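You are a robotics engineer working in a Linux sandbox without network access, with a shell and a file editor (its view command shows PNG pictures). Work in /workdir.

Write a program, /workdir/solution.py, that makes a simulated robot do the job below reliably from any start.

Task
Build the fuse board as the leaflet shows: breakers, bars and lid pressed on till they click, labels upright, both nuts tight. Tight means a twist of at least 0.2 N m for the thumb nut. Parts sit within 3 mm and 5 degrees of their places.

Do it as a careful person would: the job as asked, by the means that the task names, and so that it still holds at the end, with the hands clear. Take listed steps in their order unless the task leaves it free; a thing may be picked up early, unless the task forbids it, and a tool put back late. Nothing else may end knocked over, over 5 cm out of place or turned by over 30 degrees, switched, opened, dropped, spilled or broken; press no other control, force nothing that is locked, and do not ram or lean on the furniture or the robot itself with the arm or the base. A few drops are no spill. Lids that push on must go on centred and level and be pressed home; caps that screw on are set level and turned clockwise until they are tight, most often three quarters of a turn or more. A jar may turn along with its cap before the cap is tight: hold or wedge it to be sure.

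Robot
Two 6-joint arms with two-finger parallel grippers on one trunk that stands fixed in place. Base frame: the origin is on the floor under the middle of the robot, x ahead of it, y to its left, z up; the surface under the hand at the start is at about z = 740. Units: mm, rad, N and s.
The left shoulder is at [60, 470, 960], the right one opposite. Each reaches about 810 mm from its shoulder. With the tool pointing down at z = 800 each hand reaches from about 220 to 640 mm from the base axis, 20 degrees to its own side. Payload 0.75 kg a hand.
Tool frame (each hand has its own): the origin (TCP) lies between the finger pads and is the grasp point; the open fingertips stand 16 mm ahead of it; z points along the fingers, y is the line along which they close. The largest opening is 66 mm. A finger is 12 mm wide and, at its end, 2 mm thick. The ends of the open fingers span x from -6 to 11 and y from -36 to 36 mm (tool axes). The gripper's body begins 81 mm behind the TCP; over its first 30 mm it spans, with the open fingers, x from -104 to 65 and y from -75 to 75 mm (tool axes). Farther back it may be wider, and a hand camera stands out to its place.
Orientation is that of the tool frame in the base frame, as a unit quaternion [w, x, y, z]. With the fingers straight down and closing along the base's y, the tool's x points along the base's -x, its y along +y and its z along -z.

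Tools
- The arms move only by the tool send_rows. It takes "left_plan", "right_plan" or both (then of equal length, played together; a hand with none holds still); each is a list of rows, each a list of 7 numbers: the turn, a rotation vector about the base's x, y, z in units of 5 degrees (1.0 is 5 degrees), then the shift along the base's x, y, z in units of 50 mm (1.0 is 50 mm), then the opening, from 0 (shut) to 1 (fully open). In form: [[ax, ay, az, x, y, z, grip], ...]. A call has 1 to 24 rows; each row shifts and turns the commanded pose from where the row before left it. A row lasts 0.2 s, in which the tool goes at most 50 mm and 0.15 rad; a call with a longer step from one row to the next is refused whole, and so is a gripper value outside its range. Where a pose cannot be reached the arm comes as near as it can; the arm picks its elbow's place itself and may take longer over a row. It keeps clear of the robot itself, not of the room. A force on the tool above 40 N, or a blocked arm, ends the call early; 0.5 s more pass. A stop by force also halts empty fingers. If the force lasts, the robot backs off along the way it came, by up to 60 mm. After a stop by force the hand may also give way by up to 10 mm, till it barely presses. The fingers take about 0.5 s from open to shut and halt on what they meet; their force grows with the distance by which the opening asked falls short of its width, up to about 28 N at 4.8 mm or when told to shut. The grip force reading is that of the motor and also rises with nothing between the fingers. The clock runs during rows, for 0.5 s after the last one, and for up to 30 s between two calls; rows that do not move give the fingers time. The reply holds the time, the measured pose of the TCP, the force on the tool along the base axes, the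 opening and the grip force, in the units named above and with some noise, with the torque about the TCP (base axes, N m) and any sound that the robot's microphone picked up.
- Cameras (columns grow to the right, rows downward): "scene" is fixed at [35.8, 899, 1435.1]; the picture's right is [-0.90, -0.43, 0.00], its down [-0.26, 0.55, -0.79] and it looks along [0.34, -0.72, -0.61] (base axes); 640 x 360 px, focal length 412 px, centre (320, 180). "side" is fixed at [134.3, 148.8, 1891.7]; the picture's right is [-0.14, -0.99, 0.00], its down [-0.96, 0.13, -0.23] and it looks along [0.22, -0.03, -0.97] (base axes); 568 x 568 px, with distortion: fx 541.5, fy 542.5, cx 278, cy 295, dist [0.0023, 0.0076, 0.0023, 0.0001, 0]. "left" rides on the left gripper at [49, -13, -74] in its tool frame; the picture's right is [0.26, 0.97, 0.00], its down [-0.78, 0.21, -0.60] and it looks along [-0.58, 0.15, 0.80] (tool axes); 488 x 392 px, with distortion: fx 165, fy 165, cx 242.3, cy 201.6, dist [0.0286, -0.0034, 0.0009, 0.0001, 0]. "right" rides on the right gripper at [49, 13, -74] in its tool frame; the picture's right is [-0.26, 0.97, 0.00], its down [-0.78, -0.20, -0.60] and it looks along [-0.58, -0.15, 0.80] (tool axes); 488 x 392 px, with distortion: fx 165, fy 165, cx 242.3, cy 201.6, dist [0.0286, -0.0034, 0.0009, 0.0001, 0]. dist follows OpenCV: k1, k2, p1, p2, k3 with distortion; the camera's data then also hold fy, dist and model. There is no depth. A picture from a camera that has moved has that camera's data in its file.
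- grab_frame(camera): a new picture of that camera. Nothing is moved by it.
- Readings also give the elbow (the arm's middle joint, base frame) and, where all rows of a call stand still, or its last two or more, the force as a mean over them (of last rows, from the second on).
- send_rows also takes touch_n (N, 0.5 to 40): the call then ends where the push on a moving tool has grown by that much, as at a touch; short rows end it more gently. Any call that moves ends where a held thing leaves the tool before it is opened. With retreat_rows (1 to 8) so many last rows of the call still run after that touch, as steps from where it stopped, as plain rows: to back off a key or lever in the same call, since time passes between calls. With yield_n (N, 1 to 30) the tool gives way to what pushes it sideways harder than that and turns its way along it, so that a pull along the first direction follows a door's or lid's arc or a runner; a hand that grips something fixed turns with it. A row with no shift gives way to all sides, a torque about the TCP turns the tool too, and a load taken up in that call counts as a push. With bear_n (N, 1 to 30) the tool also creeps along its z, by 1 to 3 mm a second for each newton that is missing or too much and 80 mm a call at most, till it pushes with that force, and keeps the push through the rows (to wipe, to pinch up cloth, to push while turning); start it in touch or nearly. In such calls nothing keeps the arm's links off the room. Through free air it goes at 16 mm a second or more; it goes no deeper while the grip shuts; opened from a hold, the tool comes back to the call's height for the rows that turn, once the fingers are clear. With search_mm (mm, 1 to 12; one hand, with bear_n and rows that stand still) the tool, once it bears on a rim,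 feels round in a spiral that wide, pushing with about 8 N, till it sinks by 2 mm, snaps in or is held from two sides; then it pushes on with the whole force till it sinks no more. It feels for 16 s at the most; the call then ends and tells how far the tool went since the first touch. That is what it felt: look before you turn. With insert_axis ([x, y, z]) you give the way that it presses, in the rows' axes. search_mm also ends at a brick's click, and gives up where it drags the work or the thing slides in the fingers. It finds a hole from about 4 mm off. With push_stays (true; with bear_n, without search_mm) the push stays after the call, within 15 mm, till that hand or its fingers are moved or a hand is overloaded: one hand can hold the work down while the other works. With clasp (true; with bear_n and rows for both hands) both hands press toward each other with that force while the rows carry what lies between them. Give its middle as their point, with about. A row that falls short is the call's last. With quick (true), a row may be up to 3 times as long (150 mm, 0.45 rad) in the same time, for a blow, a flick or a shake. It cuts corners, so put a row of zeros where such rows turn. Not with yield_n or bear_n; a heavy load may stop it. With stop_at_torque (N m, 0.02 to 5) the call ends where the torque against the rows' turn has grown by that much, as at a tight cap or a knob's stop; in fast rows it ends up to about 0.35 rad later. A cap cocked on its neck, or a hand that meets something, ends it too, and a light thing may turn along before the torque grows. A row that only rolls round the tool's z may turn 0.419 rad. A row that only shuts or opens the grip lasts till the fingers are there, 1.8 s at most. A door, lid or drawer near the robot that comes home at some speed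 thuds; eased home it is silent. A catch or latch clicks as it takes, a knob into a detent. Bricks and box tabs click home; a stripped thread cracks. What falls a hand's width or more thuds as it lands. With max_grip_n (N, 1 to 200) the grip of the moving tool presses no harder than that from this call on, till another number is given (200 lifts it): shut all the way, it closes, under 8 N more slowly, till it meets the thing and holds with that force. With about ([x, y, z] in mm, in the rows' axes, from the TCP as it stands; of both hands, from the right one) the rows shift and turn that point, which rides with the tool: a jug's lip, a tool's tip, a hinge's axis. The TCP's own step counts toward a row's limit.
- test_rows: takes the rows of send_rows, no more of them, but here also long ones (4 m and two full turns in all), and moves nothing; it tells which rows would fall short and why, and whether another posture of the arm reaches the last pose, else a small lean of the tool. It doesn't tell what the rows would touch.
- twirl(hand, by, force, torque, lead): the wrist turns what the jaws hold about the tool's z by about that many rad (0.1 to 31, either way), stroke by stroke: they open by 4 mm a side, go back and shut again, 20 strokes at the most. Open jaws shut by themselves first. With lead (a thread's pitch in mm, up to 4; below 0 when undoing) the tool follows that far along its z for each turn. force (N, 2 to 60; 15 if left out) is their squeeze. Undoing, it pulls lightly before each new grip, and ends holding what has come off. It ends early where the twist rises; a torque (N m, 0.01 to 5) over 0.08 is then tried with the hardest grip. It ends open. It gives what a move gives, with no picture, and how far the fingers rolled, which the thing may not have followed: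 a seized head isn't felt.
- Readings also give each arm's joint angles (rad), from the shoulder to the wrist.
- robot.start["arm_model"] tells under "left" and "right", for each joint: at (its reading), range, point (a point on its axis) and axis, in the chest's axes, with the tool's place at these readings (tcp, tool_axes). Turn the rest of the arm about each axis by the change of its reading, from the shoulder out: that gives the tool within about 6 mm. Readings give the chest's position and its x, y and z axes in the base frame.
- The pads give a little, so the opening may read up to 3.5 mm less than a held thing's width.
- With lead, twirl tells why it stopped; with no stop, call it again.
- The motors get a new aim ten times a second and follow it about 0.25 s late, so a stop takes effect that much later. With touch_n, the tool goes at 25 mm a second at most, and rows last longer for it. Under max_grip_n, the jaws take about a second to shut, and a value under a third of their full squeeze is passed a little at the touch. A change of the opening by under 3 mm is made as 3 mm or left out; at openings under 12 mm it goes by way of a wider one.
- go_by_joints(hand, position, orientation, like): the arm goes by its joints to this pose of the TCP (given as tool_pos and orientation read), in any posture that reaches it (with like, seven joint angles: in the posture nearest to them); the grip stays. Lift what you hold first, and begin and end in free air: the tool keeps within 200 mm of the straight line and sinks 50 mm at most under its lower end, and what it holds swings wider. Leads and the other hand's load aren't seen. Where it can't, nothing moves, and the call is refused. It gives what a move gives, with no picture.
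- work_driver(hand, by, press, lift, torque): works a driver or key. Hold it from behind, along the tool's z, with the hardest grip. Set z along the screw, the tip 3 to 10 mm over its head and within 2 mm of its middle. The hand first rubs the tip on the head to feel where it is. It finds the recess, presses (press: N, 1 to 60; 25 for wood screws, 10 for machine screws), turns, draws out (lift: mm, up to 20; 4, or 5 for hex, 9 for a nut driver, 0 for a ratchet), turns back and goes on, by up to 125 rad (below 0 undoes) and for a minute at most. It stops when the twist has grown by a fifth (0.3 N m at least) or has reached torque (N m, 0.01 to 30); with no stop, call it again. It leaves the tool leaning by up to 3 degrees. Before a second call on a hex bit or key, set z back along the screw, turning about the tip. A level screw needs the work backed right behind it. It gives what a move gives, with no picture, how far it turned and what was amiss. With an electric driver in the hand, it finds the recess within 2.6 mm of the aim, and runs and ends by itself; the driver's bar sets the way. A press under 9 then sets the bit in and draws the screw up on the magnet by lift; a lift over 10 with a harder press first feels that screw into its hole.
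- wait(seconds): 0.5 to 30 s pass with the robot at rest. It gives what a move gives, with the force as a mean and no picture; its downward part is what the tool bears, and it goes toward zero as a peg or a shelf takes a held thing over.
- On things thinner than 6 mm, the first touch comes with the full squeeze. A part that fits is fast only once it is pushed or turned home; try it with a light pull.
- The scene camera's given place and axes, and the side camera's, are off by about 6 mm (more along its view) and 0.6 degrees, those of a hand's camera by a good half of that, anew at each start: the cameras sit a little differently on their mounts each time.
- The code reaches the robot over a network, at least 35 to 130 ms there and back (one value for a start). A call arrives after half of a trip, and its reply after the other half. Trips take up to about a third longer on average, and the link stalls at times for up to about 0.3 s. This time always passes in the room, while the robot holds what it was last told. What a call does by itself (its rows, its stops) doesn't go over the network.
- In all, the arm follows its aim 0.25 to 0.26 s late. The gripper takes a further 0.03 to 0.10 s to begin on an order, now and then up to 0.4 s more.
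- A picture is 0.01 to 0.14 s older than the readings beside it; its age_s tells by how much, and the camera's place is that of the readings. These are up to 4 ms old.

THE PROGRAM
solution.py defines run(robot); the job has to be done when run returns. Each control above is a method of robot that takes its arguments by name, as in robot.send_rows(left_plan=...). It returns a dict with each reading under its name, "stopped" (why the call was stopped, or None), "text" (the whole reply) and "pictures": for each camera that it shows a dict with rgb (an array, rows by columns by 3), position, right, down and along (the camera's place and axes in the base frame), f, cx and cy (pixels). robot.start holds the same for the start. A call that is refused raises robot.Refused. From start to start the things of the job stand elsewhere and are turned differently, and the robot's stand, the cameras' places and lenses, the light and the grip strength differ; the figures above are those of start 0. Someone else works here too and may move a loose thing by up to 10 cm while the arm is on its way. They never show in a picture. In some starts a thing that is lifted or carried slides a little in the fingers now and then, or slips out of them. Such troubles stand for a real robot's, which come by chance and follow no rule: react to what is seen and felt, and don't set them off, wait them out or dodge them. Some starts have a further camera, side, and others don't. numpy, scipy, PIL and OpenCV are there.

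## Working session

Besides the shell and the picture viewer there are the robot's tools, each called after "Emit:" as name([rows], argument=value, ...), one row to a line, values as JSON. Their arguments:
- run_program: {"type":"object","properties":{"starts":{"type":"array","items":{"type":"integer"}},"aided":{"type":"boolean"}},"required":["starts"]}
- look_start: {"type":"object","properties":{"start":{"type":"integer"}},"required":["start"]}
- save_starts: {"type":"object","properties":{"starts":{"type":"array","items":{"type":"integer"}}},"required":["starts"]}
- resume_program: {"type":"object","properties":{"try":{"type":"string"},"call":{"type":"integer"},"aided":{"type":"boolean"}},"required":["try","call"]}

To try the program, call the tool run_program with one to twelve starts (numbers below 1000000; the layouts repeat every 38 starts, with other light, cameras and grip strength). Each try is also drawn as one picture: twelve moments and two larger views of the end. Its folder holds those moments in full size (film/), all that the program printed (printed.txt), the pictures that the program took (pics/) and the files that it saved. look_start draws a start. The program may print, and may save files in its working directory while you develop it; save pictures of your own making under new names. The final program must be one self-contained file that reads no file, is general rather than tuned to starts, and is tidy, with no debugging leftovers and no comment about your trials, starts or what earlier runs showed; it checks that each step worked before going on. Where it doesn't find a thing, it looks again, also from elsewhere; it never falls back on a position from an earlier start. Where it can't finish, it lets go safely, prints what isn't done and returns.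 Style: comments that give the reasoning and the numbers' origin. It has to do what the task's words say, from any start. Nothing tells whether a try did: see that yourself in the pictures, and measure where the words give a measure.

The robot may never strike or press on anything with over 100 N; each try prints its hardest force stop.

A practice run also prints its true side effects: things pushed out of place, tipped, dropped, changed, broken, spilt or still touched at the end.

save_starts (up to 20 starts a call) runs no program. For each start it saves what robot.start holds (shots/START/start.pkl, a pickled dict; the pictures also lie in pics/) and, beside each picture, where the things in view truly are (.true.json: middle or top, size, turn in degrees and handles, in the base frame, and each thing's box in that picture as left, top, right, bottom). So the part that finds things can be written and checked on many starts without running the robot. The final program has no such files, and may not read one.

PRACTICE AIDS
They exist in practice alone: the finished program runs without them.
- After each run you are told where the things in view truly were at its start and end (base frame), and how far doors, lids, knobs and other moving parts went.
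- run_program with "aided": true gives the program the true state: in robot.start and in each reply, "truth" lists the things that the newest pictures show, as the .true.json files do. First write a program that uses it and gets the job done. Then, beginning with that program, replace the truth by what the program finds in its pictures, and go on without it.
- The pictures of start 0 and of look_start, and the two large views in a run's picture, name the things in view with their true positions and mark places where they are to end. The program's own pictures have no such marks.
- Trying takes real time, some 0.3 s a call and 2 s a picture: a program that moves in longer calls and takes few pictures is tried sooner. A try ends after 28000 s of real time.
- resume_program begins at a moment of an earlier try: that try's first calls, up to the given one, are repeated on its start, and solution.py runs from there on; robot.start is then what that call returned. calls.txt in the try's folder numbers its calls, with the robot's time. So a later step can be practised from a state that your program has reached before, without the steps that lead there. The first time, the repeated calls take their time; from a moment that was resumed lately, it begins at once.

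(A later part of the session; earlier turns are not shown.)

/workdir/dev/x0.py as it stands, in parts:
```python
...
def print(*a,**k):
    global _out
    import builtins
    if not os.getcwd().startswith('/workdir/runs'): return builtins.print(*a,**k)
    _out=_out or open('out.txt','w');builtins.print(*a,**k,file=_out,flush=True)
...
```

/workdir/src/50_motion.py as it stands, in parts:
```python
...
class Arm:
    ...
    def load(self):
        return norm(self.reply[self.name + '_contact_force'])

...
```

```bash
cd /workdir; sed -n '/== lid/,$p' /tmp/mock0/out.txt | head -40 | cut -c1-200; ./py - <<'E'
import pickle,numpy as np
np.set_printoptions(precision=1,suppress=True,linewidth=200)
for k,T in pickle.load(open('/workdir/dev/found1.pkl','rb')):
    if k in('sleeve','cover','lid','main'): print(k,None if T is None else (T[:3,3],T[:3,2]))
E
ls shots | head -3; ls shots/1/pics; python3 -c "
import json,glob
for f in glob.glob('/workdir/shots/1/pics/*side*.true.json')+glob.glob('/workdir/shots/1/pics/*scene*.true.json'):
    d=json.load(open(f)); print(str(d)[:2500])
"
```

```text
 357 == lid t 431 wall 61 wait 29 pics 38
 357  pick lid left cost 10 at [-176.5  352.1   11.7] tilt 1 w 57 pad [ 0.  0. 14.] lean 30 > 30 to [ 0.1 -0.2 64.5] True
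 358     line err [ 0. -0. -0.] 
 359     sync r [0. 0. 0.]
 362    look l fixed 0.69 hand [-0.1 -0.3  0. ] lid 38/57 moved [-0.4  0.4 -0.1][ 0.  -0.  -0.3] 
 363     line err [ 0. -0.  0.] 
 364     line err [-0.5 -0.2 -0.1] 
 365     holds 57.000000000000846 0
 367    look l fixed 0.82 hand [ 0.1  0.4 -0.1] lid 78/83 moved [ 0.1  0.1 -0.3][ 0.3  0.  -0. ]  part [ 0.2  0.1 35.8][ 0.3 -0.  -0. ]
 367     hold [0.1 0.  0.3][-0.  -0.3  0. ]  
 368     line err [-0. -0.  0.]  part [-0.  -0.1 15.1][ 0.3  0.  -0. ]
 369    look l fixed 0.84 hand [ 0. -0. -0.] lid 93/95 moved [ 0.  -0.1 -0. ][-0. -0. -0.]  part [ 0.1 -0.2 15.1][ 0.3 -0.  -0. ]
 369     hold [ 0. -0.  0.][ 0. -0.  0.]  
 370     line err [-0.  -0.1  0. ]  part [-0.  -0.1 10.1][ 0.3 -0.  -0. ]
 371     line err [-0.  -0.1  4.3]  part [-0.  -0.1  3.3][ 0.3 -0.  -0. ]
 372     press 12 F [0, 0, 0] z 69.6  part [ -6.2   4.4 -14.7][ 1.5  1.6 -0.2]
 373    look l fixed 0.82 hand [ 0.1  0.1 -0. ] lid 92/95 moved [0.1 0.3 0.2][-0.2  0.1  0.1]  part [ -6.1   4.6 -14.6][ 1.3  1.7 -0.1]
 373     hold [-0.1 -0.1 -0.2][-0.   0.2 -0.1]  
 374     line err [0.3 0.3 0. ]  part [ 2.2 -1.2 15.1][-0. -0.  0.]
 375    look l fixed 0.85 hand [-0.1 -0.1  0. ] lid 92/94 moved [-0.1 -0.2 -0.1][ 0.2 -0.1 -0.1]  part [ 2.1 -1.4 15. ][ 0.2 -0.1 -0.1]
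 375     hold [0.  0.  0.2][ 0.  -0.2  0.1]  
 376     line err [-0.2 -0.3  0. ]  part [ 1.7 -1.8 10.1][ 0.2 -0.1 -0.1]
 377     line err [-0.2 -0.3  4.3]  part [ 1.7 -1.9  3.3][ 0.2 -0.1 -0.2]
 378     press 12 F [0, 0, 0] z 69.5  part [ -7.6   4.  -14.8][ 1.6  1.7 -0.5]
 379    look l fixed 0.82 hand [ 0. -0. -0.] lid 84/93 moved [ 0.  -0.3  0. ][ 0.2 -0.  -0.1]  part [ -7.6   3.7 -14.8][ 1.7  1.7 -0.6]
 379     hold [ 0.3 -0.   0.1][-0.  -0.2  0.1]  
 380     line err [ 0. -0.  0.]  part [ 1.1 -1.1 15.1][-0. -0.  0.]
 381    look l fixed 0.84 hand [ 0.1  0.1 -0. ] lid 93/95 moved [ 0.   0.3 -0. ][-0.2  0.   0.1]  part [ 1.  -0.8 15.1][-0.2  0.   0.1]
 381     hold [-0.2  0.  -0.1][ 0.   0.1 -0.1]  
 382     line err [0.1 0.2 0. ]  part [ 1.2 -0.9 10.1][-0.2  0.   0.1]
 383     line err [0.2 0.2 4.1]  part [ 1.2 -0.8  3.1][-0.2  0.   0.1]
 384     press 12 F [0, 0, 0] z 69.3  part [ -7.    4.5 -15. ][ 1.2  1.8 -0.1]
 385    look l fixed 0.82 hand [-0.1 -0.   0. ] lid 81/94 moved [ 0.2 -0.1  0.8][-0.5  0.2  0.2]  part [ -6.7   4.4 -14.2][0.7 2.  0.1]
 385     hold [ 0.4 -0.3 -0.6][-0.1  0.5 -0.3]  
 386     line err [ 0. -0.  0.]  part [ 1.6 -2.3 15.1][-0. -0.  0.]
 387    look l fixed 0.85 hand [-0.  -0.1  0. ] lid 91/94 moved [-0.2  0.  -0.7][ 0.5 -0.2 -0.2]  part [ 1.4 -2.2 14.4][ 0.5 -0.2 -0.2]
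 387     hold [-0.4  0.2  0.6][ 0.1 -0.5  0.3]  
 388     line err [-0. -0.  0.]  part [ 1.6 -2.3 10.1][-0.  0. -0.]
 389     line err [0.  0.  3.9]  part [ 1.6 -2.3  2.9][-0. -0. -0.]
 390     press 12 F [0, 0, 0] z 69.1  part [ -7.9   3.7 -15.2][ 1.3  1.9 -0.4]
main (array([ 114. , -449. ,   10.1]), array([-0.1,  1. ,  0.2]))
sleeve (array([-212.6, -225.8,   -0.6]), array([-0., -0.,  1.]))
sleeve (array([ 10.7, 214. ,   8. ]), array([-1. ,  0.1,  0. ]))
cover (array([  0.7, 314.2,   1.5]), array([-0., -0.,  1.]))
lid (array([-186.4,  333.6,   -1.2]), array([ 0., -0.,  1.]))
0
1
10
000_left.json
000_left.png
000_left.true.json
000_right.json
000_right.png
000_right.true.json
000_scene.json
000_scene.png
000_scene.true.json
000_side.json
000_side.png
000_side.true.json
{'time_s': 0.0, 'things': [{'name': 'cable grommet', 'centre': [304.0, 300.0, 759.0], 'size': [29.0, 13.0, 23.0], 'yaw': 26.0, 'tilt': 0, 'foot_top_z': [748.0, 771.0], 'box': [319, 141, 334, 155]}, {'name': 'cable grommet', 'centre': [421.0, -84.0, 759.0], 'size': [29.0, 13.0, 23.0], 'yaw': -93.0, 'tilt': 0, 'foot_top_z': [748.0, 771.0], 'box': [218, 308, 234, 323]}, {'name': 'cable grommet', 'centre': [368.0, 38.0, 759.0], 'size': [29.0, 13.0, 23.0], 'yaw': 36.0, 'tilt': 0, 'foot_top_z': [748.0, 771.0], 'box': [246, 250, 261, 261]}, {'name': 'spacer sleeve', 'centre': [650.0, -200.0, 760.0], 'size': [16.0, 15.0, 40.0], 'yaw': -110.0, 'tilt': 0, 'foot_top_z': [740.0, 780.0], 'box': [256, 439, 266, 449]}, {'name': 'spacer sleeve', 'centre': [317.0, -126.0, 768.0], 'size': [16.0, 15.0, 40.0], 'yaw': 155.0, 'tilt': 0, 'foot_top_z': [748.0, 788.0], 'box': [169, 286, 181, 297]}, {'name': 'front cover', 'centre': [530.0, 415.0, 773.0], 'size': [280.0, 174.0, 50.0], 'yaw': -90.0, 'tilt': 0, 'foot_top_z': [748.0,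 798.0], 'box': [364, 111, 526, 267]}, {'name': 'neutral bar', 'centre': [379.0, 117.0, 755.0], 'size': [56.0, 14.0, 34.0], 'yaw': 13.0, 'tilt': 90, 'foot_top_z': [748.0, 762.0], 'box': [271, 219, 302, 248]}, {'name': 'earth bar', 'centre': [305.0, -6.0, 755.0], 'size': [56.0, 14.0, 34.0], 'yaw': -4.0, 'tilt': 90, 'foot_top_z': [748.0, 762.0], 'box': [202, 232, 231, 263]}, {'name': 'main switch', 'centre': [643.0, -313.0, 764.0], 'size': [35.0, 81.0, 77.0], 'yaw': -85.0, 'tilt': 77, 'foot_top_z': [739.0, 790.0], 'box': [185, 461, 236, 515]}, {'name': 'trip switch', 'centre': [307.0, -217.0, 766.0], 'size': [35.0, 81.0, 77.0], 'yaw': -106.0, 'tilt': 90, 'foot_top_z': [748.0, 783.0], 'box': [111, 294, 160, 338]}, {'name': 'orange breaker', 'centre': [578.0, -165.0, 786.0], 'size': [17.0, 81.0, 77.0], 'yaw': -90.0, 'tilt': 0, 'foot_top_z': [748.0, 825.0], 'box': [231, 385, 266, 423]}, {'name': 'blue breaker', 'centre': [468.0, -265.0, 786.0], 'size': [17.0, 81.0, 77.0], 'yaw': -90.0, 'tilt': 0, 'foot_top_z': [748.0, 825.0], 'box': [153, 378, 191, 416]}, {'name': 'blue breaker', 'centre': [578.0, -105.0, 786.0], 'size': [17.0, 81.0, 77.0], 'yaw': -90.0, 'tilt': 0, 'foot_top_z': [748.0, 825.0], 'box': [255, 363, 290, 401]}, {'name': 'green breaker', 'centre': [468.0, -220.0, 786.0], 'size': [17.0, 81.0, 77.0], 'yaw': -90.0, 'tilt': 0, 'foot_top_z': [748.0, 825.0], 'box': [171, 363, 208, 399]}, {'name': 'green breaker', 'centre': [468.0, -175.0, 786.0], 'size': 
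{'time_s': 0.0, 'things': [{'name': 'cable grommet', 'centre': [304.0, 300.0, 759.0], 'size': [29.0, 13.0, 23.0], 'yaw': 26.0, 'tilt': 0, 'foot_top_z': [748.0, 771.0], 'box': [310, 244, 323, 255]}, {'name': 'cable grommet', 'centre': [421.0, -84.0, 759.0], 'size': [29.0, 13.0, 23.0], 'yaw': -93.0, 'tilt': 0, 'foot_top_z': [748.0, 771.0], 'box': [331, 154, 338, 165]}, {'name': 'cable grommet', 'centre': [368.0, 38.0, 759.0], 'size': [29.0, 13.0, 23.0], 'yaw': 36.0, 'tilt': 0, 'foot_top_z': [748.0, 771.0], 'box': [330, 179, 340, 189]}, {'name': 'spacer sleeve', 'centre': [650.0, -200.0, 760.0], 'size': [16.0, 15.0, 40.0], 'yaw': -110.0, 'tilt': 0, 'foot_top_z': [740.0, 780.0]}, {'name': 'spacer sleeve', 'centre': [317.0, -126.0, 768.0], 'size': [16.0, 15.0, 40.0], 'yaw': 155.0, 'tilt': 0, 'foot_top_z': [748.0, 788.0], 'box': [367, 151, 373, 165]}, {'name': 'front cover', 'centre': [530.0, 415.0, 773.0], 'size': [280.0, 174.0, 50.0], 'yaw': -90.0, 'tilt': 0, 'foot_top_z': [748.0, 798.0], 'box': [130, 202, 270, 315]}, {'name': 'neutral bar', 'centre': [379.0, 117.0, 755.0], 'size': [56.0, 14.0, 34.0], 'yaw': 13.0, 'tilt': 90, 'foot_top_z': [748.0, 762.0], 'box': [309, 194, 331, 206]}, {'name': 'earth bar', 'centre': [305.0, -6.0, 755.0], 'size': [56.0, 14.0, 34.0], 'yaw': -4.0, 'tilt': 90, 'foot_top_z': [748.0, 762.0], 'box': [350, 176, 371, 190]}, {'name': 'main switch', 'centre': [643.0, -313.0, 764.0], 'size': [35.0, 81.0, 77.0], 'yaw': -85.0, 'tilt': 77, 'foot_top_z': [739.0, 790.0], 'box': [293, 109, 317, 124]}, {'name': 'trip switch', 'centre': [307.0, -217.0, 766.0], 'size': [35.0, 81.0, 77.0], 'yaw': -106.0, 'tilt': 90, 'foot_top_z': [748.0, 783.0], 'box': [371, 137, 400, 159]}, {'name': 'orange breaker', 'centre': [578.0, -165.0, 786.0], 'size': [17.0, 81.0, 77.0],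 'yaw': -90.0, 'tilt': 0, 'foot_top_z': [748.0, 825.0], 'box': [290, 121, 313, 145]}, {'name': 'blue breaker', 'centre': [468.0, -265.0, 786.0], 'size': [17.0, 81.0, 77.0], 'yaw': -90.0, 'tilt': 0, 'foot_top_z': [748.0, 825.0], 'box': [331, 115, 354, 138]}, {'name': 'blue breaker', 'centre': [578.0, -105.0, 786.0], 'size': [17.0, 81.0, 77.0], 'yaw': -90.0, 'tilt': 0, 'foot_top_z': [748.0, 825.0], 'box': [281, 129, 306, 153]}, {'name': 'green breaker', 'centre': [468.0, -220.0, 786.0], 'size': [17.0, 81.0, 77.0], 'yaw': -90.0, 'tilt': 0, 'foot_top_z': [748.0, 825.0], 'box': [327, 121, 349, 144]}, {'name': 'green breaker', 'centre': [468.0, -175.0, 786.0], 'size': [17.0, 81.0, 77.0], 'yaw': -9
```

Emit:
run_program(starts=[5,14,37,8])

```text
start 5: the program ran to its end; ended at 598 s after 318 calls; force stops 0; side effects: none; picture: runs/014_start5/film.png
truly, at the start (base frame, mm): cable grommet middle [317.0, 239.0, 759.0], turned -11.0 degrees; cable grommet middle [314.0, 296.0, 759.0], turned 82.0 degrees; cable grommet middle [408.0, -34.0, 759.0], turned -52.0 degrees; spacer sleeve middle [305.0, -327.0, 748.0], turned 2.0 degrees; spacer sleeve middle [329.0, -62.0, 768.0], turned -116.0 degrees; front cover middle [502.0, 442.0, 773.0], turned 87.0 degrees; neutral bar middle [320.0, -138.0, 755.0], turned -39.0 degrees; earth bar middle [291.0, -21.0, 753.0], turned -11.0 degrees; main switch middle [602.0, -277.0, 766.0], turned 5.0 degrees; trip switch middle [468.0, -115.0, 786.0], turned -90.0 degrees; orange breaker middle [578.0, -165.0, 786.0], turned -90.0 degrees; blue breaker middle [468.0, -265.0, 786.0], turned -90.0 degrees; blue breaker middle [578.0, -105.0, 786.0], turned -90.0 degrees; green breaker middle [468.0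, -220.0, 786.0], turned -90.0 degrees; green breaker middle [468.0, -175.0, 786.0], turned -90.0 degrees; blanking module middle [366.0, -317.0, 755.0], turned -90.0 degrees
truly, at the end (base frame, mm): cable grommet middle [319.0, 240.0, 759.0], turned -11.0 degrees; cable grommet middle [316.0, 297.0, 759.0], turned 82.0 degrees; cable grommet middle [410.0, -33.0, 759.0], turned -53.0 degrees; spacer sleeve middle [305.0, -327.0, 748.0], turned 2.0 degrees; spacer sleeve middle [331.0, -61.0, 768.0], turned -116.0 degrees; front cover middle [531.0, 102.0, 801.0], turned -90.0 degrees; neutral bar middle [322.0, -137.0, 755.0], turned -39.0 degrees; earth bar middle [290.0, -20.0, 753.0], turned -10.0 degrees; main switch middle [603.0, -277.0, 766.0], turned 5.0 degrees; trip switch middle [470.0, -114.0, 786.0], turned -90.0 degrees; orange breaker middle [580.0, -164.0, 786.0], turned -90.0 degrees; blue breaker middle [470.0, -264.0, 786.0], turned -90.0 degrees; blue breaker middle [580.0, -104.0, 786.0], turned -90.0 degrees; green breaker middle [470.0, -219.0, 786.0], turned -90.0 degrees; green breaker middle [470.0, -174.0, 786.0], turned -90.0 degrees; blanking module middle [367.0, -318.0, 754.0], turned -90.0 degrees
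318 The fuse board is built.
318 end t 598 wall 1112 wait 1064 pics 38

start 14: the program ran to its end; ended at 409 s after 205 calls; force stops 0; side effects: none; picture: runs/014_start14/film.png
truly, at the start (base frame, mm): cable grommet middle [330.0, -33.0, 746.0], turned 121.0 degrees; cable grommet middle [448.0, -107.0, 759.0], turned -7.0 degrees; cable grommet middle [332.0, 154.0, 755.0], turned -4.0 degrees; spacer sleeve middle [379.0, -204.0, 768.0], turned -122.0 degrees; spacer sleeve middle [592.0, -257.0, 768.0], turned -163.0 degrees; front cover middle [571.0, 461.0, 773.0], turned 106.0 degrees; neutral bar middle [380.0, 80.0, 755.0], turned -156.0 degrees; earth bar middle [349.0, -252.0, 755.0], turned -146.0 degrees; main switch middle [665.0, -358.0, 765.0], turned -90.0 degrees; trip switch middle [518.0, -165.0, 786.0], turned -90.0 degrees; orange breaker middle [628.0, -215.0, 786.0], turned -90.0 degrees; blue breaker middle [518.0, -315.0, 786.0], turned -90.0 degrees; blue breaker middle [628.0, -155.0, 786.0], turned -90.0 degrees; green breaker middle [518.0, -270.0, 786.0], turned -90.0 degrees; green breaker middle [518.0, -225.0, 786.0], turned -90.0 degrees; blanking module middle [347.0, -113.0, 757.0], turned -180.0 degrees
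truly, at the end (base frame, mm): cable grommet middle [330.0, -33.0, 746.0], turned 121.0 degrees; cable grommet middle [462.0, -116.0, 759.0], turned -9.0 degrees; cable grommet middle [336.0, 154.0, 751.0], turned -3.0 degrees; spacer sleeve middle [389.0, -210.0, 768.0], turned -125.0 degrees; spacer sleeve middle [600.0, -271.0, 768.0], turned -165.0 degrees; front cover middle [600.0, 36.0, 801.0], turned 88.0 degrees; neutral bar middle [400.0, 73.0, 755.0], turned -158.0 degrees; earth bar middle [357.0, -257.0, 755.0], turned -149.0 degrees; main switch middle [669.0, -377.0, 765.0], turned -92.0 degrees; trip switch middle [530.0, -176.0, 786.0], turned -92.0 degrees; orange breaker middle [638.0, -230.0, 786.0], turned -92.0 degrees; blue breaker middle [524.0, -326.0, 786.0], turned -92.0 degrees; blue breaker middle [640.0, -170.0, 786.0], turned -92.0 degrees; green breaker middle [526.0, -281.0, 786.0], turned -92.0 degrees; green breaker middle [527.0, -236.0, 786.0], turned -92.0 degrees; blanking module middle [356.0, -118.0, 756.0], turned 178.0 degrees
148 nut: the left arm fell short: stopped in row 14 (left hand): the held thing left the tool; the commanded pose is now the measured one
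152 nut: the left arm can not reach there
168 nut: the left arm fell short: stopped in row 16 (left hand): the held thing left the tool; the commanded pose is now the measured one
177 nut: the left arm fell short: stopped in row 22 (left hand): the held thing left the tool; the commanded pose is now the measured one
186 nut: the left arm fell short: stopped in row 19 (left hand): the held thing left the tool; the commanded pose is now the measured one
205 nut: the left arm fell short: stopped in row 21 (left hand): the held thing left the tool; the commanded pose is now the measured one
205 nut: the left arm can not reach there
205 SKIPPED nut
205 nut: the left arm can not reach there
205 nut: the left arm can not reach there
205 nut: the left arm can not reach there
205 nut: the left arm can not reach there
205 nut: the left arm can not reach there
205 nut: the left arm can not reach there
205 nut: the left arm can not reach there
205 SKIPPED nut
205 No lid is to be seen.
205 Not done: lid
205 end t 409 wall 776 wait 731 pics 29

start 37: the program ran to its end; ended at 704 s after 382 calls; force stops 0; side effects: none; picture: runs/014_start37/film.png
truly, at the start (base frame, mm): cable grommet middle [274.0, 53.0, 746.0], turned 109.0 degrees; cable grommet middle [338.0, 424.0, 759.0], turned -19.0 degrees; cable grommet middle [303.0, 500.0, 759.0], turned -175.0 degrees; spacer sleeve middle [529.0, -117.0, 768.0], turned -180.0 degrees; spacer sleeve middle [325.0, 7.0, 768.0], turned 62.0 degrees; front cover middle [611.0, 571.0, 773.0], turned -167.0 degrees; neutral bar middle [362.0, 337.0, 755.0], turned 89.0 degrees; earth bar middle [286.0, 122.0, 750.0], turned -90.0 degrees; main switch middle [606.0, -132.0, 766.0], turned -159.0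 degrees; trip switch middle [468.0, -15.0, 786.0], turned -90.0 degrees; orange breaker middle [578.0, -65.0, 786.0], turned -90.0 degrees; blue breaker middle [468.0, -165.0, 786.0], turned -90.0 degrees; blue breaker middle [578.0, -5.0, 786.0], turned -90.0 degrees; green breaker middle [468.0, -120.0, 786.0], turned -90.0 degrees; green breaker middle [468.0, -75.0, 786.0], turned -90.0 degrees; blanking module middle [330.0, -136.0, 757.0], turned 79.0 degrees
truly, at the end (base frame, mm): cable grommet middle [274.0, 53.0, 746.0], turned 109.0 degrees; cable grommet middle [354.0, 410.0, 759.0], turned -19.0 degrees; cable grommet middle [318.0, 485.0, 759.0], turned -175.0 degrees; spacer sleeve middle [548.0, -131.0, 768.0], turned -180.0 degrees; spacer sleeve middle [343.0, -7.0, 768.0], turned 62.0 degrees; front cover middle [547.0, 186.0, 801.0], turned -90.0 degrees; neutral bar middle [378.0, 323.0, 755.0], turned 90.0 degrees; earth bar middle [287.0, 122.0, 747.0], turned -92.0 degrees; main switch middle [626.0, -146.0, 766.0], turned -158.0 degrees; trip switch middle [487.0, -29.0, 786.0], turned -90.0 degrees; orange breaker middle [597.0, -79.0, 786.0], turned -90.0 degrees; blue breaker middle [487.0, -179.0, 786.0], turned -90.0 degrees; blue breaker middle [597.0, -19.0, 786.0], turned -90.0 degrees; green breaker middle [487.0, -134.0, 786.0], turned -90.0 degrees; green breaker middle [487.0, -89.0, 786.0], turned -90.0 degrees; blanking module middle [349.0, -150.0, 757.0], turned 80.0 degrees
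302 nut: the left arm fell short: stopped in row 12 (left hand): the held thing left the tool; the commanded pose is now the measured one
311 nut: the left arm fell short: stopped in row 17 (left hand): the held thing left the tool; the commanded pose is now the measured one
315 nut: the left arm can not reach there
331 nut: the left arm fell short: stopped in row 19 (left hand): the held thing left the tool; the commanded pose is now the measured one
382 The fuse board is built.
382 end t 704 wall 1293 wait 1237 pics 50

start 8: the program ran to its end; ended at 598 s after 234 calls; force stops 0; side effects: none; picture: runs/014_start8/film.png
truly, at the start (base frame, mm): cable grommet middle [358.0, 326.0, 759.0], turned 102.0 degrees; cable grommet middle [325.0, 101.0, 746.0], turned 55.0 degrees; cable grommet middle [358.0, 246.0, 759.0], turned 118.0 degrees; spacer sleeve middle [594.0, -404.0, 768.0], turned -159.0 degrees; spacer sleeve middle [437.0, -81.0, 768.0], turned -41.0 degrees; front cover middle [580.0, 315.0, 773.0], turned -90.0 degrees; neutral bar middle [384.0, -5.0, 755.0], turned 68.0 degrees; earth bar middle [541.0, -419.0, 752.0], turned 35.0 degrees; main switch middle [707.0, -335.0, 763.0], turned 0.0 degrees; trip switch middle [510.0, -204.0, 766.0], turned -175.0 degrees; orange breaker middle [628.0, -265.0, 786.0], turned -90.0 degrees; blue breaker middle [518.0, -365.0, 786.0], turned -90.0 degrees; blue breaker middle [628.0, -205.0, 786.0], turned -90.0 degrees; green breaker middle [518.0, -320.0, 786.0], turned -90.0 degrees; green breaker middle [518.0, -275.0, 786.0], turned -90.0 degrees; blanking module middle [408.0, -165.0, 757.0], turned 100.0 degrees
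truly, at the end (base frame, mm): cable grommet middle [358.0, 326.0, 759.0], turned 102.0 degrees; cable grommet middle [325.0, 101.0, 746.0], turned 55.0 degrees; cable grommet middle [358.0, 246.0, 759.0], turned 118.0 degrees; spacer sleeve middle [594.0, -404.0, 768.0], turned -159.0 degrees; spacer sleeve middle [437.0, -81.0, 768.0], turned -41.0 degrees; front cover middle [565.0, 22.0, 809.0], turned -88.0 degrees; neutral bar middle [385.0, -5.0, 755.0], turned 68.0 degrees; earth bar middle [541.0, -420.0, 752.0], turned 34.0 degrees; main switch middle [708.0, -335.0, 763.0], turned 0.0 degrees; trip switch middle [510.0, -204.0, 766.0], turned -175.0 degrees; orange breaker middle [628.0, -265.0, 786.0], turned -90.0 degrees; blue breaker middle [518.0, -365.0, 786.0], turned -90.0 degrees; blue breaker middle [628.0, -205.0, 786.0], turned -90.0 degrees; green breaker middle [518.0, -320.0, 786.0], turned -90.0 degrees; green breaker middle [518.0, -275.0, 786.0], turned -90.0 degrees; blanking module middle [408.0, -165.0, 757.0], turned 100.0 degrees
28 cover: the cover is not where it was
38 cover: the left arm can not reach there
93 cover: the cover has turned in the fingers
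136 cover: the cover has turned in the fingers
148 cover: the cover is not where it was
233 No cover is to be seen.
234 Not done: cover, nut, nut, lid
234 end t 598 wall 962 wait 722 pics 73
```

```bash
head -60 /tmp/top.log | cut -c1-150; cd /workdir; sed -n '/== cover/,$p' runs/014_start5/out.txt | cut -c1-220 | head -190
```

```text
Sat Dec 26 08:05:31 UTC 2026
  355 root       0 -20       0      0      0 I   0.0   0.0   0:00.00 kworker/R+
  364 root       0 -20       0      0      0 I   0.0   0.0   0:00.17 kworker/0+
  365 root      20   0       0      0      0 S   0.0   0.0   0:00.00 jbd2/vdb-8
  366 root       0 -20       0      0      0 I   0.0   0.0   0:00.00 kworker/R+
  444 root      20   0    1416   1068    948 S   0.0   0.0   0:04.45 memfd:sea+
  445 agent     20   0    6104   5132   3756 S   0.0   0.1   0:01.20 bash
 6740 root      20   0       0      0      0 I   0.0   0.0   0:00.32 kworker/u+
 7280 root      20   0       0      0      0 I   0.0   0.0   0:00.25 kworker/u+
 7692 root      20   0       0      0      0 I   0.0   0.0   0:00.55 kworker/1+
 7694 root      20   0       0      0      0 I   0.0   0.0   0:00.07 kworker/u+
 7698 root      20   0       0      0      0 I   0.0   0.0   0:01.09 kworker/0+
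 8942 root      20   0       0      0      0 I   0.0   0.0   0:00.00 kworker/0+
 8943 root      20   0       0      0      0 I   0.0   0.0   0:00.00 kworker/1+
 9121 root      20   0       0      0      0 I   0.0   0.0   0:00.00 kworker/0+
0.53 1.23 0.73 2/128 9346
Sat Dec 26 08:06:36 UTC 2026
 7692 root      20   0       0      0      0 I   0.0   0.0   0:00.58 kworker/1+
 7694 root      20   0       0      0      0 I   0.0   0.0   0:00.07 kworker/u+
 7698 root      20   0       0      0      0 I   0.0   0.0   0:01.11 kworker/0+
 8943 root      20   0       0      0      0 I   0.0   0.0   0:00.00 kworker/1+
 9121 root      20   0       0      0      0 I   0.0   0.0   0:00.00 kworker/0+
 9123 root      20   0       0      0      0 I   0.0   0.0   0:00.00 kworker/u+
 9124 root      20   0       0      0      0 I   0.0   0.0   0:00.00 kworker/u+
 9329 agent     20   0    5260   4236   3724 S   0.0   0.1   0:00.00 sh
 9352 agent     20   0   18852  15200   8764 S   0.0   0.4   0:00.15 python3.13
 9355 agent     20   0    5260   4156   3644 S   0.0   0.1   0:00.00 sh
 9356 agent     20   0    7696   3280   2896 S   0.0   0.1   0:00.00 timeout
 9369 agent     20   0    5260   4252   3740 S   0.0   0.1   0:00.00 sh
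 9370 agent     20   0    7696   3256   2876 S   0.0   0.1   0:00.00 timeout
 9373 agent     20   0    5260   4140   3632 S   0.0   0.1   0:00.00 sh
2.01 1.47 0.85 5/146 9388
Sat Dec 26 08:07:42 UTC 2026
 7692 root      20   0       0      0      0 I   0.0   0.0   0:00.60 kworker/1+
 7694 root      20   0       0      0      0 I   0.0   0.0   0:00.07 kworker/u+
 7698 root      20   0       0      0      0 I   0.0   0.0   0:01.12 kworker/0+
 8943 root      20   0       0      0      0 I   0.0   0.0   0:00.00 kworker/1+
 9121 root      20   0       0      0      0 I   0.0   0.0   0:00.00 kworker/0+
 9123 root      20   0       0      0      0 I   0.0   0.0   0:00.00 kworker/u+
 9124 root      20   0       0      0      0 I   0.0   0.0   0:00.00 kworker/u+
 9329 agent     20   0    5260   4236   3724 S   0.0   0.1   0:00.00 sh
 9355 agent     20   0    5260   4156   3644 S   0.0   0.1   0:00.00 sh
 9356 agent     20   0    7696   3280   2896 S   0.0   0.1   0:00.00 timeout
 9369 agent     20   0    5260   4252   3740 S   0.0   0.1   0:00.00 sh
 9370 agent     20   0    7696   3256   2876 S   0.0   0.1   0:00.00 timeout
 9373 agent     20   0    5260   4140   3632 S   0.0   0.1   0:00.00 sh
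 9374 agent     20   0    7696   3240   2856 S   0.0   0.1   0:00.00 timeout
1.03 1.30 0.83 2/146 9394
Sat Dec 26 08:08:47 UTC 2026
 7694 root      20   0       0      0      0 I   0.0   0.0   0:00.08 kworker/u+
 7698 root      20   0       0      0      0 I   0.0   0.0   0:01.13 kworker/0+
 8943 root      20   0       0      0      0 I   0.0   0.0   0:00.00 kworker/1+
 9121 root      20   0       0      0      0 I   0.0   0.0   0:00.00 kworker/0+
 9123 root      20   0       0      0      0 I   0.0   0.0   0:00.00 kworker/u+
 9124 root      20   0       0      0      0 I   0.0   0.0   0:00.00 kworker/u+
 9329 agent     20   0    5260   4236   3724 S   0.0   0.1   0:00.00 sh
 9355 agent     20   0    5260   4156   3644 S   0.0   0.1   0:00.00 sh
 9356 agent     20   0    7696   3280   2896 S   0.0   0.1   0:00.00 timeout
 9368 agent     20   0   18952  15280   8768 S   0.0   0.4   0:00.38 python3.13
 9369 agent     20   0    5260   4252   3740 S   0.0   0.1   0:00.00 sh
  20 == cover t 29 wall 63 wait 34 pics 8
  20  pick cover left cost 9 at [-28.5 342.1  24.5] tilt 0 w 8 pad [-54.8   0.   43. ] lean 8 > 8 to [ 0.2  0.3 30.1] True
  22    look l fixed 0.74 hand [ 0.9  0.2 -0.8] cover 247/285 moved [-0.1 -0.1 -0.2][-0.1  0.  -0.1] 
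  23     line err [-0.9 -1.  -1.4] 
  24     line err [-0.2  0.2  2. ] 
  25     line err [0.2 0.5 0.4] 
  26     holds 9.5 33.5
  28    look l fixed 0.61 hand [-0.1 -1.   0.3] cover 122/164 moved [ 0.2 -1.1  0.4][-0.1  0.3  0. ]  part [-2.1 -0.5 42.4][-0.1  0.5 -0.4]
  28     hold [ 0.1 -0.4 -0.3][-0.4  0.1 -0.1]  
  29     line err [-0.9 -0.3 -0.7]  part [-1.  -0.2 22. ][0.1 0.2 0.1]
  30    look l fixed 0.61 hand [-0.1 -0.1 -0.1] cover 125/175 moved [-0.1 -0.2 -0.1][ 0.1  0.  -0.1]  part [-1.1 -0.4 21.9][0.2 0.2 0. ]
  30     hold [ 0.1 -0.   0. ][-0. -0.  0.]  
  31     line err [-0.2  0.6 -1.3]  part [-0.3  0.6 16.5][ 0.2  0.1 -0.1]
  32     line err [-0.4  0.6 -1.3]  part [-0.5  0.6  1.5][0.1 0.2 0. ]
  33    look l fixed 0.63 hand [-0.3 -0.2 -0.3] cover 118/176 moved [-0.3 -0.2 -0.3][-0.2  0.1  0. ]  part [-0.8  0.4  1.2][-0.1  0.2  0.1]
  33     hold [-0.  -0.  -0.1][-0.1  0.1 -0. ]  
  36     line err [0.9 0.8 0.4] 
  36   inserted False
  37    look l fixed 0.53 hand [-0.2 -0.3  0.1] cover 147/200 moved [ 0.3 -0.9  0.3][-0.2  0.2  0. ] 
  39    look l fixed 0.62 hand [ 0.3  1.8 -0.3] cover 227/302 moved [ 0.   0.3 -0.6][ 0.2 -0.2 -0. ] 
  39   lies_in True [-0.8  0.   0.7][-0.1  0.3  0. ]
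  39 == nut t 70 wall 113 wait 82 pics 14
  39  pick nut left cost 9 at [-243.1  -59.5    2.6] tilt 8 w 25 pad [ 0.   0.  10.5] lean 6 > 8 to [ -0.  122.5  69.4] True
  41    look l fixed 0.63 hand [-1.1  0.4 -0.7] nut 73/89 moved [-0.2  0.2  0.5][-0.2 -0.4 -0.4] 
  42     line err [ 1.   0.9 -0.5] 
  43     line err [-0.2  0.6  0.1] 
  44     holds 24.7 33.0
  46    look l fixed 0.69 hand [ 0.2 -1.3 -0.1] nut 61/78 moved [ 0.2 -1.1 -0.8][ 1.6 -0.4 -0.1]  part [ 0.5 -0.  34.8][ 1.7 -0.7 -0.2]
  46     hold [-0.2  0.   0.7][-0.2 -1.7  0. ]  
  47     line err [-0.8 -0.2 -0.6]  part [-1.  -0.5 20. ][ 1.6 -0.2 -0.1]
  48    look l fixed 0.68 hand [-0.2  0.   0. ] nut 62/77 moved [-0.1  0.2 -0.3][ 0.9 -0.1 -0.1]  part [-1.2 -0.3 19.7][ 2.5 -0.3 -0.2]
  48     hold [-0.2 -0.   0.3][-0.1 -0.9  0.1]  
  49     line err [-1.  -1.  -2.5]  part [-1.1 -0.9 13.1][0.3 0.1 0. ]
  50     line err [ 0.  -1.   0.5]  part [ 0.  -1.  14.1][ 0.1  0.1 -0.1]
  51     line err [-0.2  0.3  5.7]  part [-0.1  0.3  6.3][ 0.  -0.1 -0.1]
  52     press 5 F [7.6, -3.0, 13.7] z 89.6  part [-0.1  0.1  6.3][-0.1 -0.2 -0.1]
  55     line err [ 0.1 -0.5 -0.8] 
  55   inserted False
  56    look l fixed 0.65 hand [-0.1 -0.2 -0. ] nut 84/92 moved [-0.2 -0.4  0.8][2.2 0.5 0.1] 
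  56   lies_in True [-0.5 -0.3  7.2][2.2 0.3 0.3]
  56   screw
  58    look l fixed 0.68 hand [ 1.   0.3 -0.3] nut 88/100 moved [ 0.3 -0.2  0.3][ 0.3  0.1 -0.1] 
  59     line err [-0.7 -1.1  1.3] 
  62     twist True 44 0.00 F [6.1, -2.1, 2.9] 275 deg lean 0 err [ 0.1 -0.6  0.1] M [1.4 0.8 0.1] 24.1
  67     twist True 44 0.76 F [6.9, -4.7, 1.9] 275 deg lean 0 err [-1.2 -0.5 -0.9] M [ 2.   0.9 -0.1] 24.7
  72     twist True 44 1.53 F [7.8, -5.0, 0.0] 275 deg lean 0 err [-1.  -0.4 -1.5] M [3.  3.1 0.3] 24.8
  74     line err [-0.5  0.4  0.9] 
  76    look l fixed 0.68 hand [-0.1 -0.3  0.2] nut 86/99 moved [-0.2  0.2  0.5][ 0.2 -0.1 -0.1] 
  77     line err [ 0.3 -0.6  1.2] 
  80     twist True 44 2.29 F [1.6, -0.9, 1.1] 275 deg lean 0 err [-0.3 -0.8 -0.1] M [ 1.6  0.6 -0.1] 24.8
  85     twist True 44 3.06 F [4.7, -2.7, -3.2] 275 deg lean 0 err [-2.2 -1.9 -0.8] M [ 1.   0.7 -0.3] 24.8
  90     twist True 44 3.82 F [7.8, -5.2, -2.8] 275 deg lean 0 err [-1.  -0.4 -0.8] M [2.2 3.4 0.5] 24.3
  92     line err [ 0.  -0.8  0.9] 
  94    look l fixed 0.70 hand [-0.4  0.1 -0.2] nut 87/102 moved [-0.7  0.2  0.8][ 0.1 -0.   0.1] 
  95     line err [-0.3 -0.8  1.2] 
  98     twist True 44 4.58 F [15.1, -7.7, 2.7] 275 deg lean 0 err [-0.1 -0.5 -0.3] M [2.3 3.5 0.1] 24.1
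 103     twist True 24 5.35 F [15.4, -6.7, 2.3] 165 deg lean 0 err [-0.5 -1.4 -0.9] M [ 1.   3.6 -0.2] 24.5
 107    >> ['stopped in row 16 (left hand): the torque grew by the amount asked; the commanded pose is now the measured one']
 107     twist False 24 5.81 F [4.5, -1.9, 1.6] 165 deg lean 0 err [ 0.4 -0.8 -0.3] M [ 0.6  1.5 -2.5] 24.1
 109     line err [ 3.7 -2.1 11.2] 
 110     line err [ 3.4 -1.7 11.1] 
 111     sync l [ 0.1 -0.2  0.3]
 113    look l fixed 0.69 hand [-0.2  0.   0.1] nut 86/102 moved [ 0.8 -0.  -0. ][ 0.1 -0.  -0.1] 
 114     line err [0.3 0.  0.4] 
 116    >> ['stopped in row 3 (left hand): the torque grew by the amount asked; the commanded pose is now the measured one']
 116     twist False 24 6.12 F [5.4, -2.7, 0.0] 165 deg lean 0 err [-0.6 -2.6 -0.2] M [ 0.4  0.2 -1.2] 24.5
 118     line err [ 4.5 -0.1 13.3] 
 118 == nut t 225 wall 394 wait 358 pics 22
 118  pick nut right cost 9 at [-144.9 -345.1    8. ] tilt 0 w 25 pad [ 0.   0.  10.5] lean 23 > 23 to [   0.8 -121.    69.4] True
 119     line err [ 3.5 -0.4 13.3] 
 120     sync l [ 0.1 -0.2 -0.2]
 123    look r fixed 0.56 hand [ 0.5 -1.5  0.5] nut 89/96 moved [-0.4 -0.5  0.1][ 0.1 -0.1 -0.1] 
 124     line err [0.4 0.7 2.2] 
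 125     line err [-0.7 -0.3  2.4] 
 126     line err [ 0.4 -1.1  0.3] 
 127     holds 24.8 32.7
 129    look r fixed 0.53 hand [0.4 1.  0.7] nut 56/80 moved [0.2 0.7 1.8][-0.2 -0.   0.4]  part [-3.4  0.5 35.9][-0.4  0.2  0.6]
 129     hold [ 0.1  0.2 -1. ][-0.  -0.5 -0. ]  
 130     line err [-1.2 -0.  -2.2]  part [-1.2  0.  18.4][-0.4  0.2  0.5]
 131    look r fixed 0.53 hand [ 0.4 -0.2 -0. ] nut 59/78 moved [ 0.7 -0.2  1.2][-0.3  0.8 -0.1]  part [-0.7 -0.2 19.6][-0.7  1.   0.5]
 131     hold [ 0.7  0.1 -0.9][-0.1 -0.8 -0. ]  
 132     line err [-1.1  0.2  1. ]  part [-1.   0.3 16.6][-0.9  1.3  0.5]
 133     line err [-0.3  0.6  2.9]  part [-0.1  0.8 16.5][-0.8  1.2  0.5]
 134     line err [0.6 1.  9.2]  part [0.8 1.2 9.8][-0.7  0.9  0.5]
 135     line err [ 0.1  0.3 -5.7]  part [ 0.3 -0.2 14.9][-1.   1.2  0.5]
 136    look r fixed 0.54 hand [ 0.6  0.2 -0.5] nut 57/77 moved [-0.1  0.1 -0.2][-0.4  1.2 -0.1]  part [-0.6  0.1 14.6][-1.4  2.5  0.3]
 136     hold [-0.6 -0.1 -0.5][-0.1 -1.1  0.2]  
 137     line err [-1.3  0.5 -5.9]  part [-1.2 -0.1  9.7][-0.2  0.3  0.3]
 138     line err [1.  0.7 4.2]  part [ 1.1  0.2 17.8][-0.   0.3  0.3]
 139     line err [ 3.9  2.6 14.6]  part [ 4.3  2.3 15.3][ 0.9 -1.2  0.6]
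 140     line err [ 1.  -0.2 -4.5]  part [-1.2 -1.4 16.1][ 0.6 -1.   0.5]
 141    look r fixed 0.53 hand [ 0.1 -0.   0.1] nut 55/80 moved [-0.2  0.1 -1.5][ 0.   0.6 -0.5]  part [-1.3 -0.5 14.5][ 0.7 -0.4  0. ]
 141     hold [-1.  -0.2  1.4][-0.  -0.6  0.5]  
 142     line err [ 0.5  0.5 -0.8]  part [-1.5 -0.6 14.8][ 0.8 -0.5  0.1]
 143     line err [0.2 2.  7.3]  part [-1.7  0.9  7.9][ 1.3 -1.3  0.3]
 144     press 5 F [-6.9, -4.4, 7.9] z 88.3  part [-1.7  0.9  7.9][ 1.1 -1.4  0.8]
 147     line err [ 1.   0.3 -4.3] 
 147   inserted False
 148    look r fixed 0.53 hand [-0.1  0.1 -0.2] nut 96/111 moved [-0.1 -2.   5.2][ 0.8  1.6 -0.3] 
 150    look r fixed 0.62 hand [-0.6  0.3  0.2] nut 27/72 moved [-0.3  0.3 -3.9][ 0.4 -0.5 -0.4] 
 150     take green False [ -54.2 -278.5   37.9] 2/51 gain 2352/1035 [0. 0. 0.][0. 0. 0.]
 150     take green False [ -49.1 -288.    40.4] 0/36 gain 2058/711 [0. 0. 0.][0. 0. 0.]
 150   lies_in True [-1.8 -0.7  9.4][ 2.2 -0.3  0.1]
 150   screw
 152    look r fixed 0.64 hand [ 1.2 -1.   0.5] nut 69/97 moved [-1.4 -0.2 -0.3][ 0.1 -0.3  0. ] 
 153     line err [1.1 0.4 2.5] 
 156     twist True 24 0.00 F [9.2, 12.6, 4.8] 105 deg lean 30 err [0.8 0.6 3.6] M [-0.9  1.5 -1. ] 24.8
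 161     twist True 24 0.29 F [-14.0, -16.8, -0.4] 105 deg lean 30 err [-0.4  1.2  3.7] M [-0.3 -1.3  0.2] 24.5
 166     twist True 24 0.58 F [-17.7, -20.8, 0.2] 105 deg lean 30 err [-0.1  0.8  4. ] M [ 0.7 -2.3  0.8] 24.7
 171     twist True 24 0.88 F [-2.6, -2.1, 0.0] 105 deg lean 30 err [0.7 1.  2.3] M [-0.3  0.4 -0.5] 24.5
 176     twist True 24 1.17 F [-4.4, -1.6, 7.1] 105 deg lean 30 err [0.  0.6 3. ] M [-0.5 -1.1 -0.7] 24.7
 181     twist True 24 1.46 F [6.4, 6.3, -0.1] 105 deg lean 30 err [0.1 0.9 3.5] M [ 1.3  3.  -0.6] 24.5
 186     twist True 24 1.75 F [5.3, 5.6, -0.2] 105 deg lean 30 err [0.6 1.3 3.4] M [ 1.5  2.1 -0.8] 24.7
 188     line err [ 1.3  1.5 14.7] 
 190     sync r [ 0.1 -0.1 -0.1]
 191    look r fixed 0.62 hand [-0.1 -0.3  0.1] nut 75/93 moved [ 0.5 -0.   0.6][0.1 0.  0.2] 
 192     line err [-0.1  0.6 -1.8] 
 195     twist True 24 2.04 F [11.1, 14.7, 3.5] 105 deg lean 30 err [ 0.3  0.1 -0.9] M [-2.   2.8 -1. ] 24.5
 200     twist True 24 2.33 F [12.0, 14.0, 2.3] 105 deg lean 30 err [-0.3  0.   1.4] M [-1.8  1.6 -1.1] 24.7
 205     twist True 24 2.62 F [10.6, 12.3, 0.5] 105 deg lean 30 err [-0.8  0.6  2.2] M [-1.3  1.9 -0.8] 24.7
 210     twist True 24 2.92 F [15.6, 19.2, 4.3] 105 deg lean 30 err [-1.2  0.4  2.3] M [-2.1  1.4 -0.7] 24.7
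 215     twist True 24 3.21 F [12.9, 18.4, 4.0] 105 deg lean 30 err [-0.1 -0.2  0.9] M [-1.6  2.7 -0.6] 24.7
 220     twist True 24 3.50 F [8.3, 10.1, 2.4] 105 deg lean 30 err [-0.3 -0.2  1. ] M [-1.6  1.2 -0.6] 24.5
 225     twist True 24 3.79 F [11.3, 14.1, 2.2] 105 deg lean 30 err [-0.2  0.1  0.1] M [-1.2  0.8 -0.6] 24.7
 227     line err [-0.7 -1.2 -3.9] 
 229    look r fixed 0.67 hand [-0.5  0.2 -0.1] nut 77/96 moved [-0.4 -0.1  0.5][ 0. -0.  0.] 
 230     line err [ 0.9 -1.   1.4] 
 233     twist True 24 4.08 F [-19.4, -22.7, -1.2] 105 deg lean 30 err [-0.2  0.3  2. ] M [-1.2 -1.7  1. ] 24.3
 238     twist True 24 4.38 F [4.4, 6.9, 0.1] 105 deg lean 30 err [-1.   0.4  1.6] M [-0.9 -2.4  0. ] 24.8
 243     twist True 24 4.67 F [-5.1, -7.0, 0.2] 105 deg lean 30 err [-0.6  0.2  2.6] M [ 0.9 -2.6  0.5] 24.3
 248     twist True 24 4.96 F [16.3, 20.1, 0.1] 105 deg lean 30 err [-0.9 -0.3  2.7] M [-2.6  2.1 -1.2] 24.8
 253     twist True 24 5.25 F [17.4, 20.5, 2.6] 105 deg lean 30 err [-1.8  0.1  0.7] M [-2.6  2.6 -0.8] 24.3
 258     twist True 24 5.54 F [15.3, 20.2, 2.9] 105 deg lean 30 err [-1.8  0.4  2.9] M [-2.8  2.2 -0.7] 24.8
 263     twist True 24 5.83 F [18.2, 21.6, 1.3] 105 deg lean 30 err [-3.2  0.4  0.8] M [-2.7  1.6 -1.8] 24.1
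 265     line err [-1.9 -1.8 -4.6] 
 267    look r fixed 0.66 hand [-0.3  0.1  0.1] nut 79/95 moved [ 0.2 -0.1  0.5][-0.   0.   0.1] 
 267     take green False [ 109.5 -139.4   86.4] 9/70 gain 7004/2939 [0. 0. 0.][0. 0. 0.]
 268     line err [-0.3 -0.7  2.2] 
 271     twist True 24 6.13 F [14.0, 18.7, 4.7] 105 deg lean 30 err [-7.5  1.9  0.8] M [-1.7  1.8 -0.7] 23.8
 275    >> ['stopped in row 6 (right hand): the torque grew by the amount asked; the commanded pose is now the measured one']
 275     twist False 24 6.42 F [-18.2, -12.2, -1.2] 105 deg lean 30 err [ 1.  -7.2  0.5] M [ 0.  -1.5 -2.8] 24.5
 277     line err [ 2.9  5.3 10.6] 
 278     line err [ 2.8  4.2 10.3] 
 279     sync r [-1.1 -0.9 -1.9]
 281    look r fixed 0.68 hand [-0.2 -0.1 -0.2] nut 73/96 moved [-0.5  0.   0.3][-0.  0. -0.] 
 282     line err [ 0.  -0.5 -3.2] 
 284    >> ['stopped in row 10 (right hand): the torque grew by the amount asked; the commanded pose is now the measured one']
 284     twist False 24 6.47 F [-5.3, -3.0, -2.1] 105 deg lean 30 err [-0.6 -4.8 -3.1] M [ 0.7 -2.2 -1.4] 24.5
 286     line err [ 2.8  4.  11.5] 
 287     line err [ 4.   3.9 13.8] 
 288     sync r [-2.2 -0.3 -5.4]
 290    look r fixed 0.66 hand [-0.3  0.  -0.1] nut 78/96 moved [0.3 0.5 0.2][-0. -0.  0.] 
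 291     line err [ 0.5 -1.5 -3.7] 
 293    >> ['stopped in row 5 (right hand): the torque grew by the amount asked; the commanded pose is now the measured one']
 293     twist False 24 6.61 F [-17.2, -10.7, -2.0] 105 deg lean 30 err [ 1.  -6.7 -2.9] M [ 0.8 -1.9 -2.2] 24.5
 295     line err [ 4.2  3.5 12.5] 
 295 == lid t 560 wall 1049 wait 1003 pics 35
 295  pick lid left cost 9 at [-167.5  320.    12.5] tilt 1 w 57 pad [ 0.  0. 14.] lean 23 > 22 to [ 1.4  0.6 64.3] True
 296     line err [ 4.2  4.8 17.4] 
 297     sync r [ -2.8  -2.1 -10.8]
 300    look l fixed 0.55 hand [-1.4  0.4  0. ] lid 36/48 moved [-0.1 -0.2  0.1][-0.  -0.   0.1] 
 301     line err [-2.   0.9 -0.5] 
 302     line err [-0.9  0.3  1.4] 
 303     holds 57.0 33.0
 305    look l fixed 0.75 hand [-1.3 -0.3 -0.2] lid 68/74 moved [-1.4  0.1  0.1][ 0.1  0.4 -0.1]  part [-1.2 -0.6 33. ][ 0.1  1.  -0.1]
 305     hold [-0.3  0.1 -0.4][-0.4 -0.2 -0. ]  
 306     line err [ 0.9 -2.  -0.1]  part [ 0.9 -2.  15. ][-0.1 -0.1  0.1]
 307    look l fixed 0.75 hand [-0.  -0.1  0.1] lid 77/82 moved [-0.  -0.3  0.1][-0.   0.4 -0.1]  part [ 0.9 -2.5 15.1][-0.2  0.3  0.1]
 307     hold [0.2 0.  0.1][-0.3 -0.  -0.1]  
 308     line err [-0.5 -0.4 -1.2]  part [-0.6 -0.4  8.9][ 0.1  0.3 -0.1]
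 309     line err [1.2 0.1 6.8]  part [1.3 0.  5.8][-0.  -0.2  0.3]
 310     press 12 F [-5.8, 1.8, 10.2] z 91.4  part [0.8 0.2 5.7][-0.4  0.2  0.3]
 311     press 20 F [20.3, -10.9, 20.9] z 91.3  part [0.6 0.3 5.6][-0.4  0.3  0.3]
 312     press 27 F [10.8, -7.2, 22.7] z 91.2  part [0.3 0.4 5.5][-0.4  0.4  0.5]
 313     press 33 F [9.5, -7.0, 25.1] z 91.0  part [0.  0.5 5.3][-0.4  0.6  0.6]
 314    >> ['heard: snap']
 314     press 39 F [11.1, -7.9, 25.0] z 85.7  part [-2.9  1.7 -0.1][ 0.2  1.  -0.1]
 317     line err [ 1.7  2.8 -1.4] 
 317   inserted True
 318 !! The fuse board is built.
 318 !! end t 598 wall 1112 wait 1064 pics 38
```

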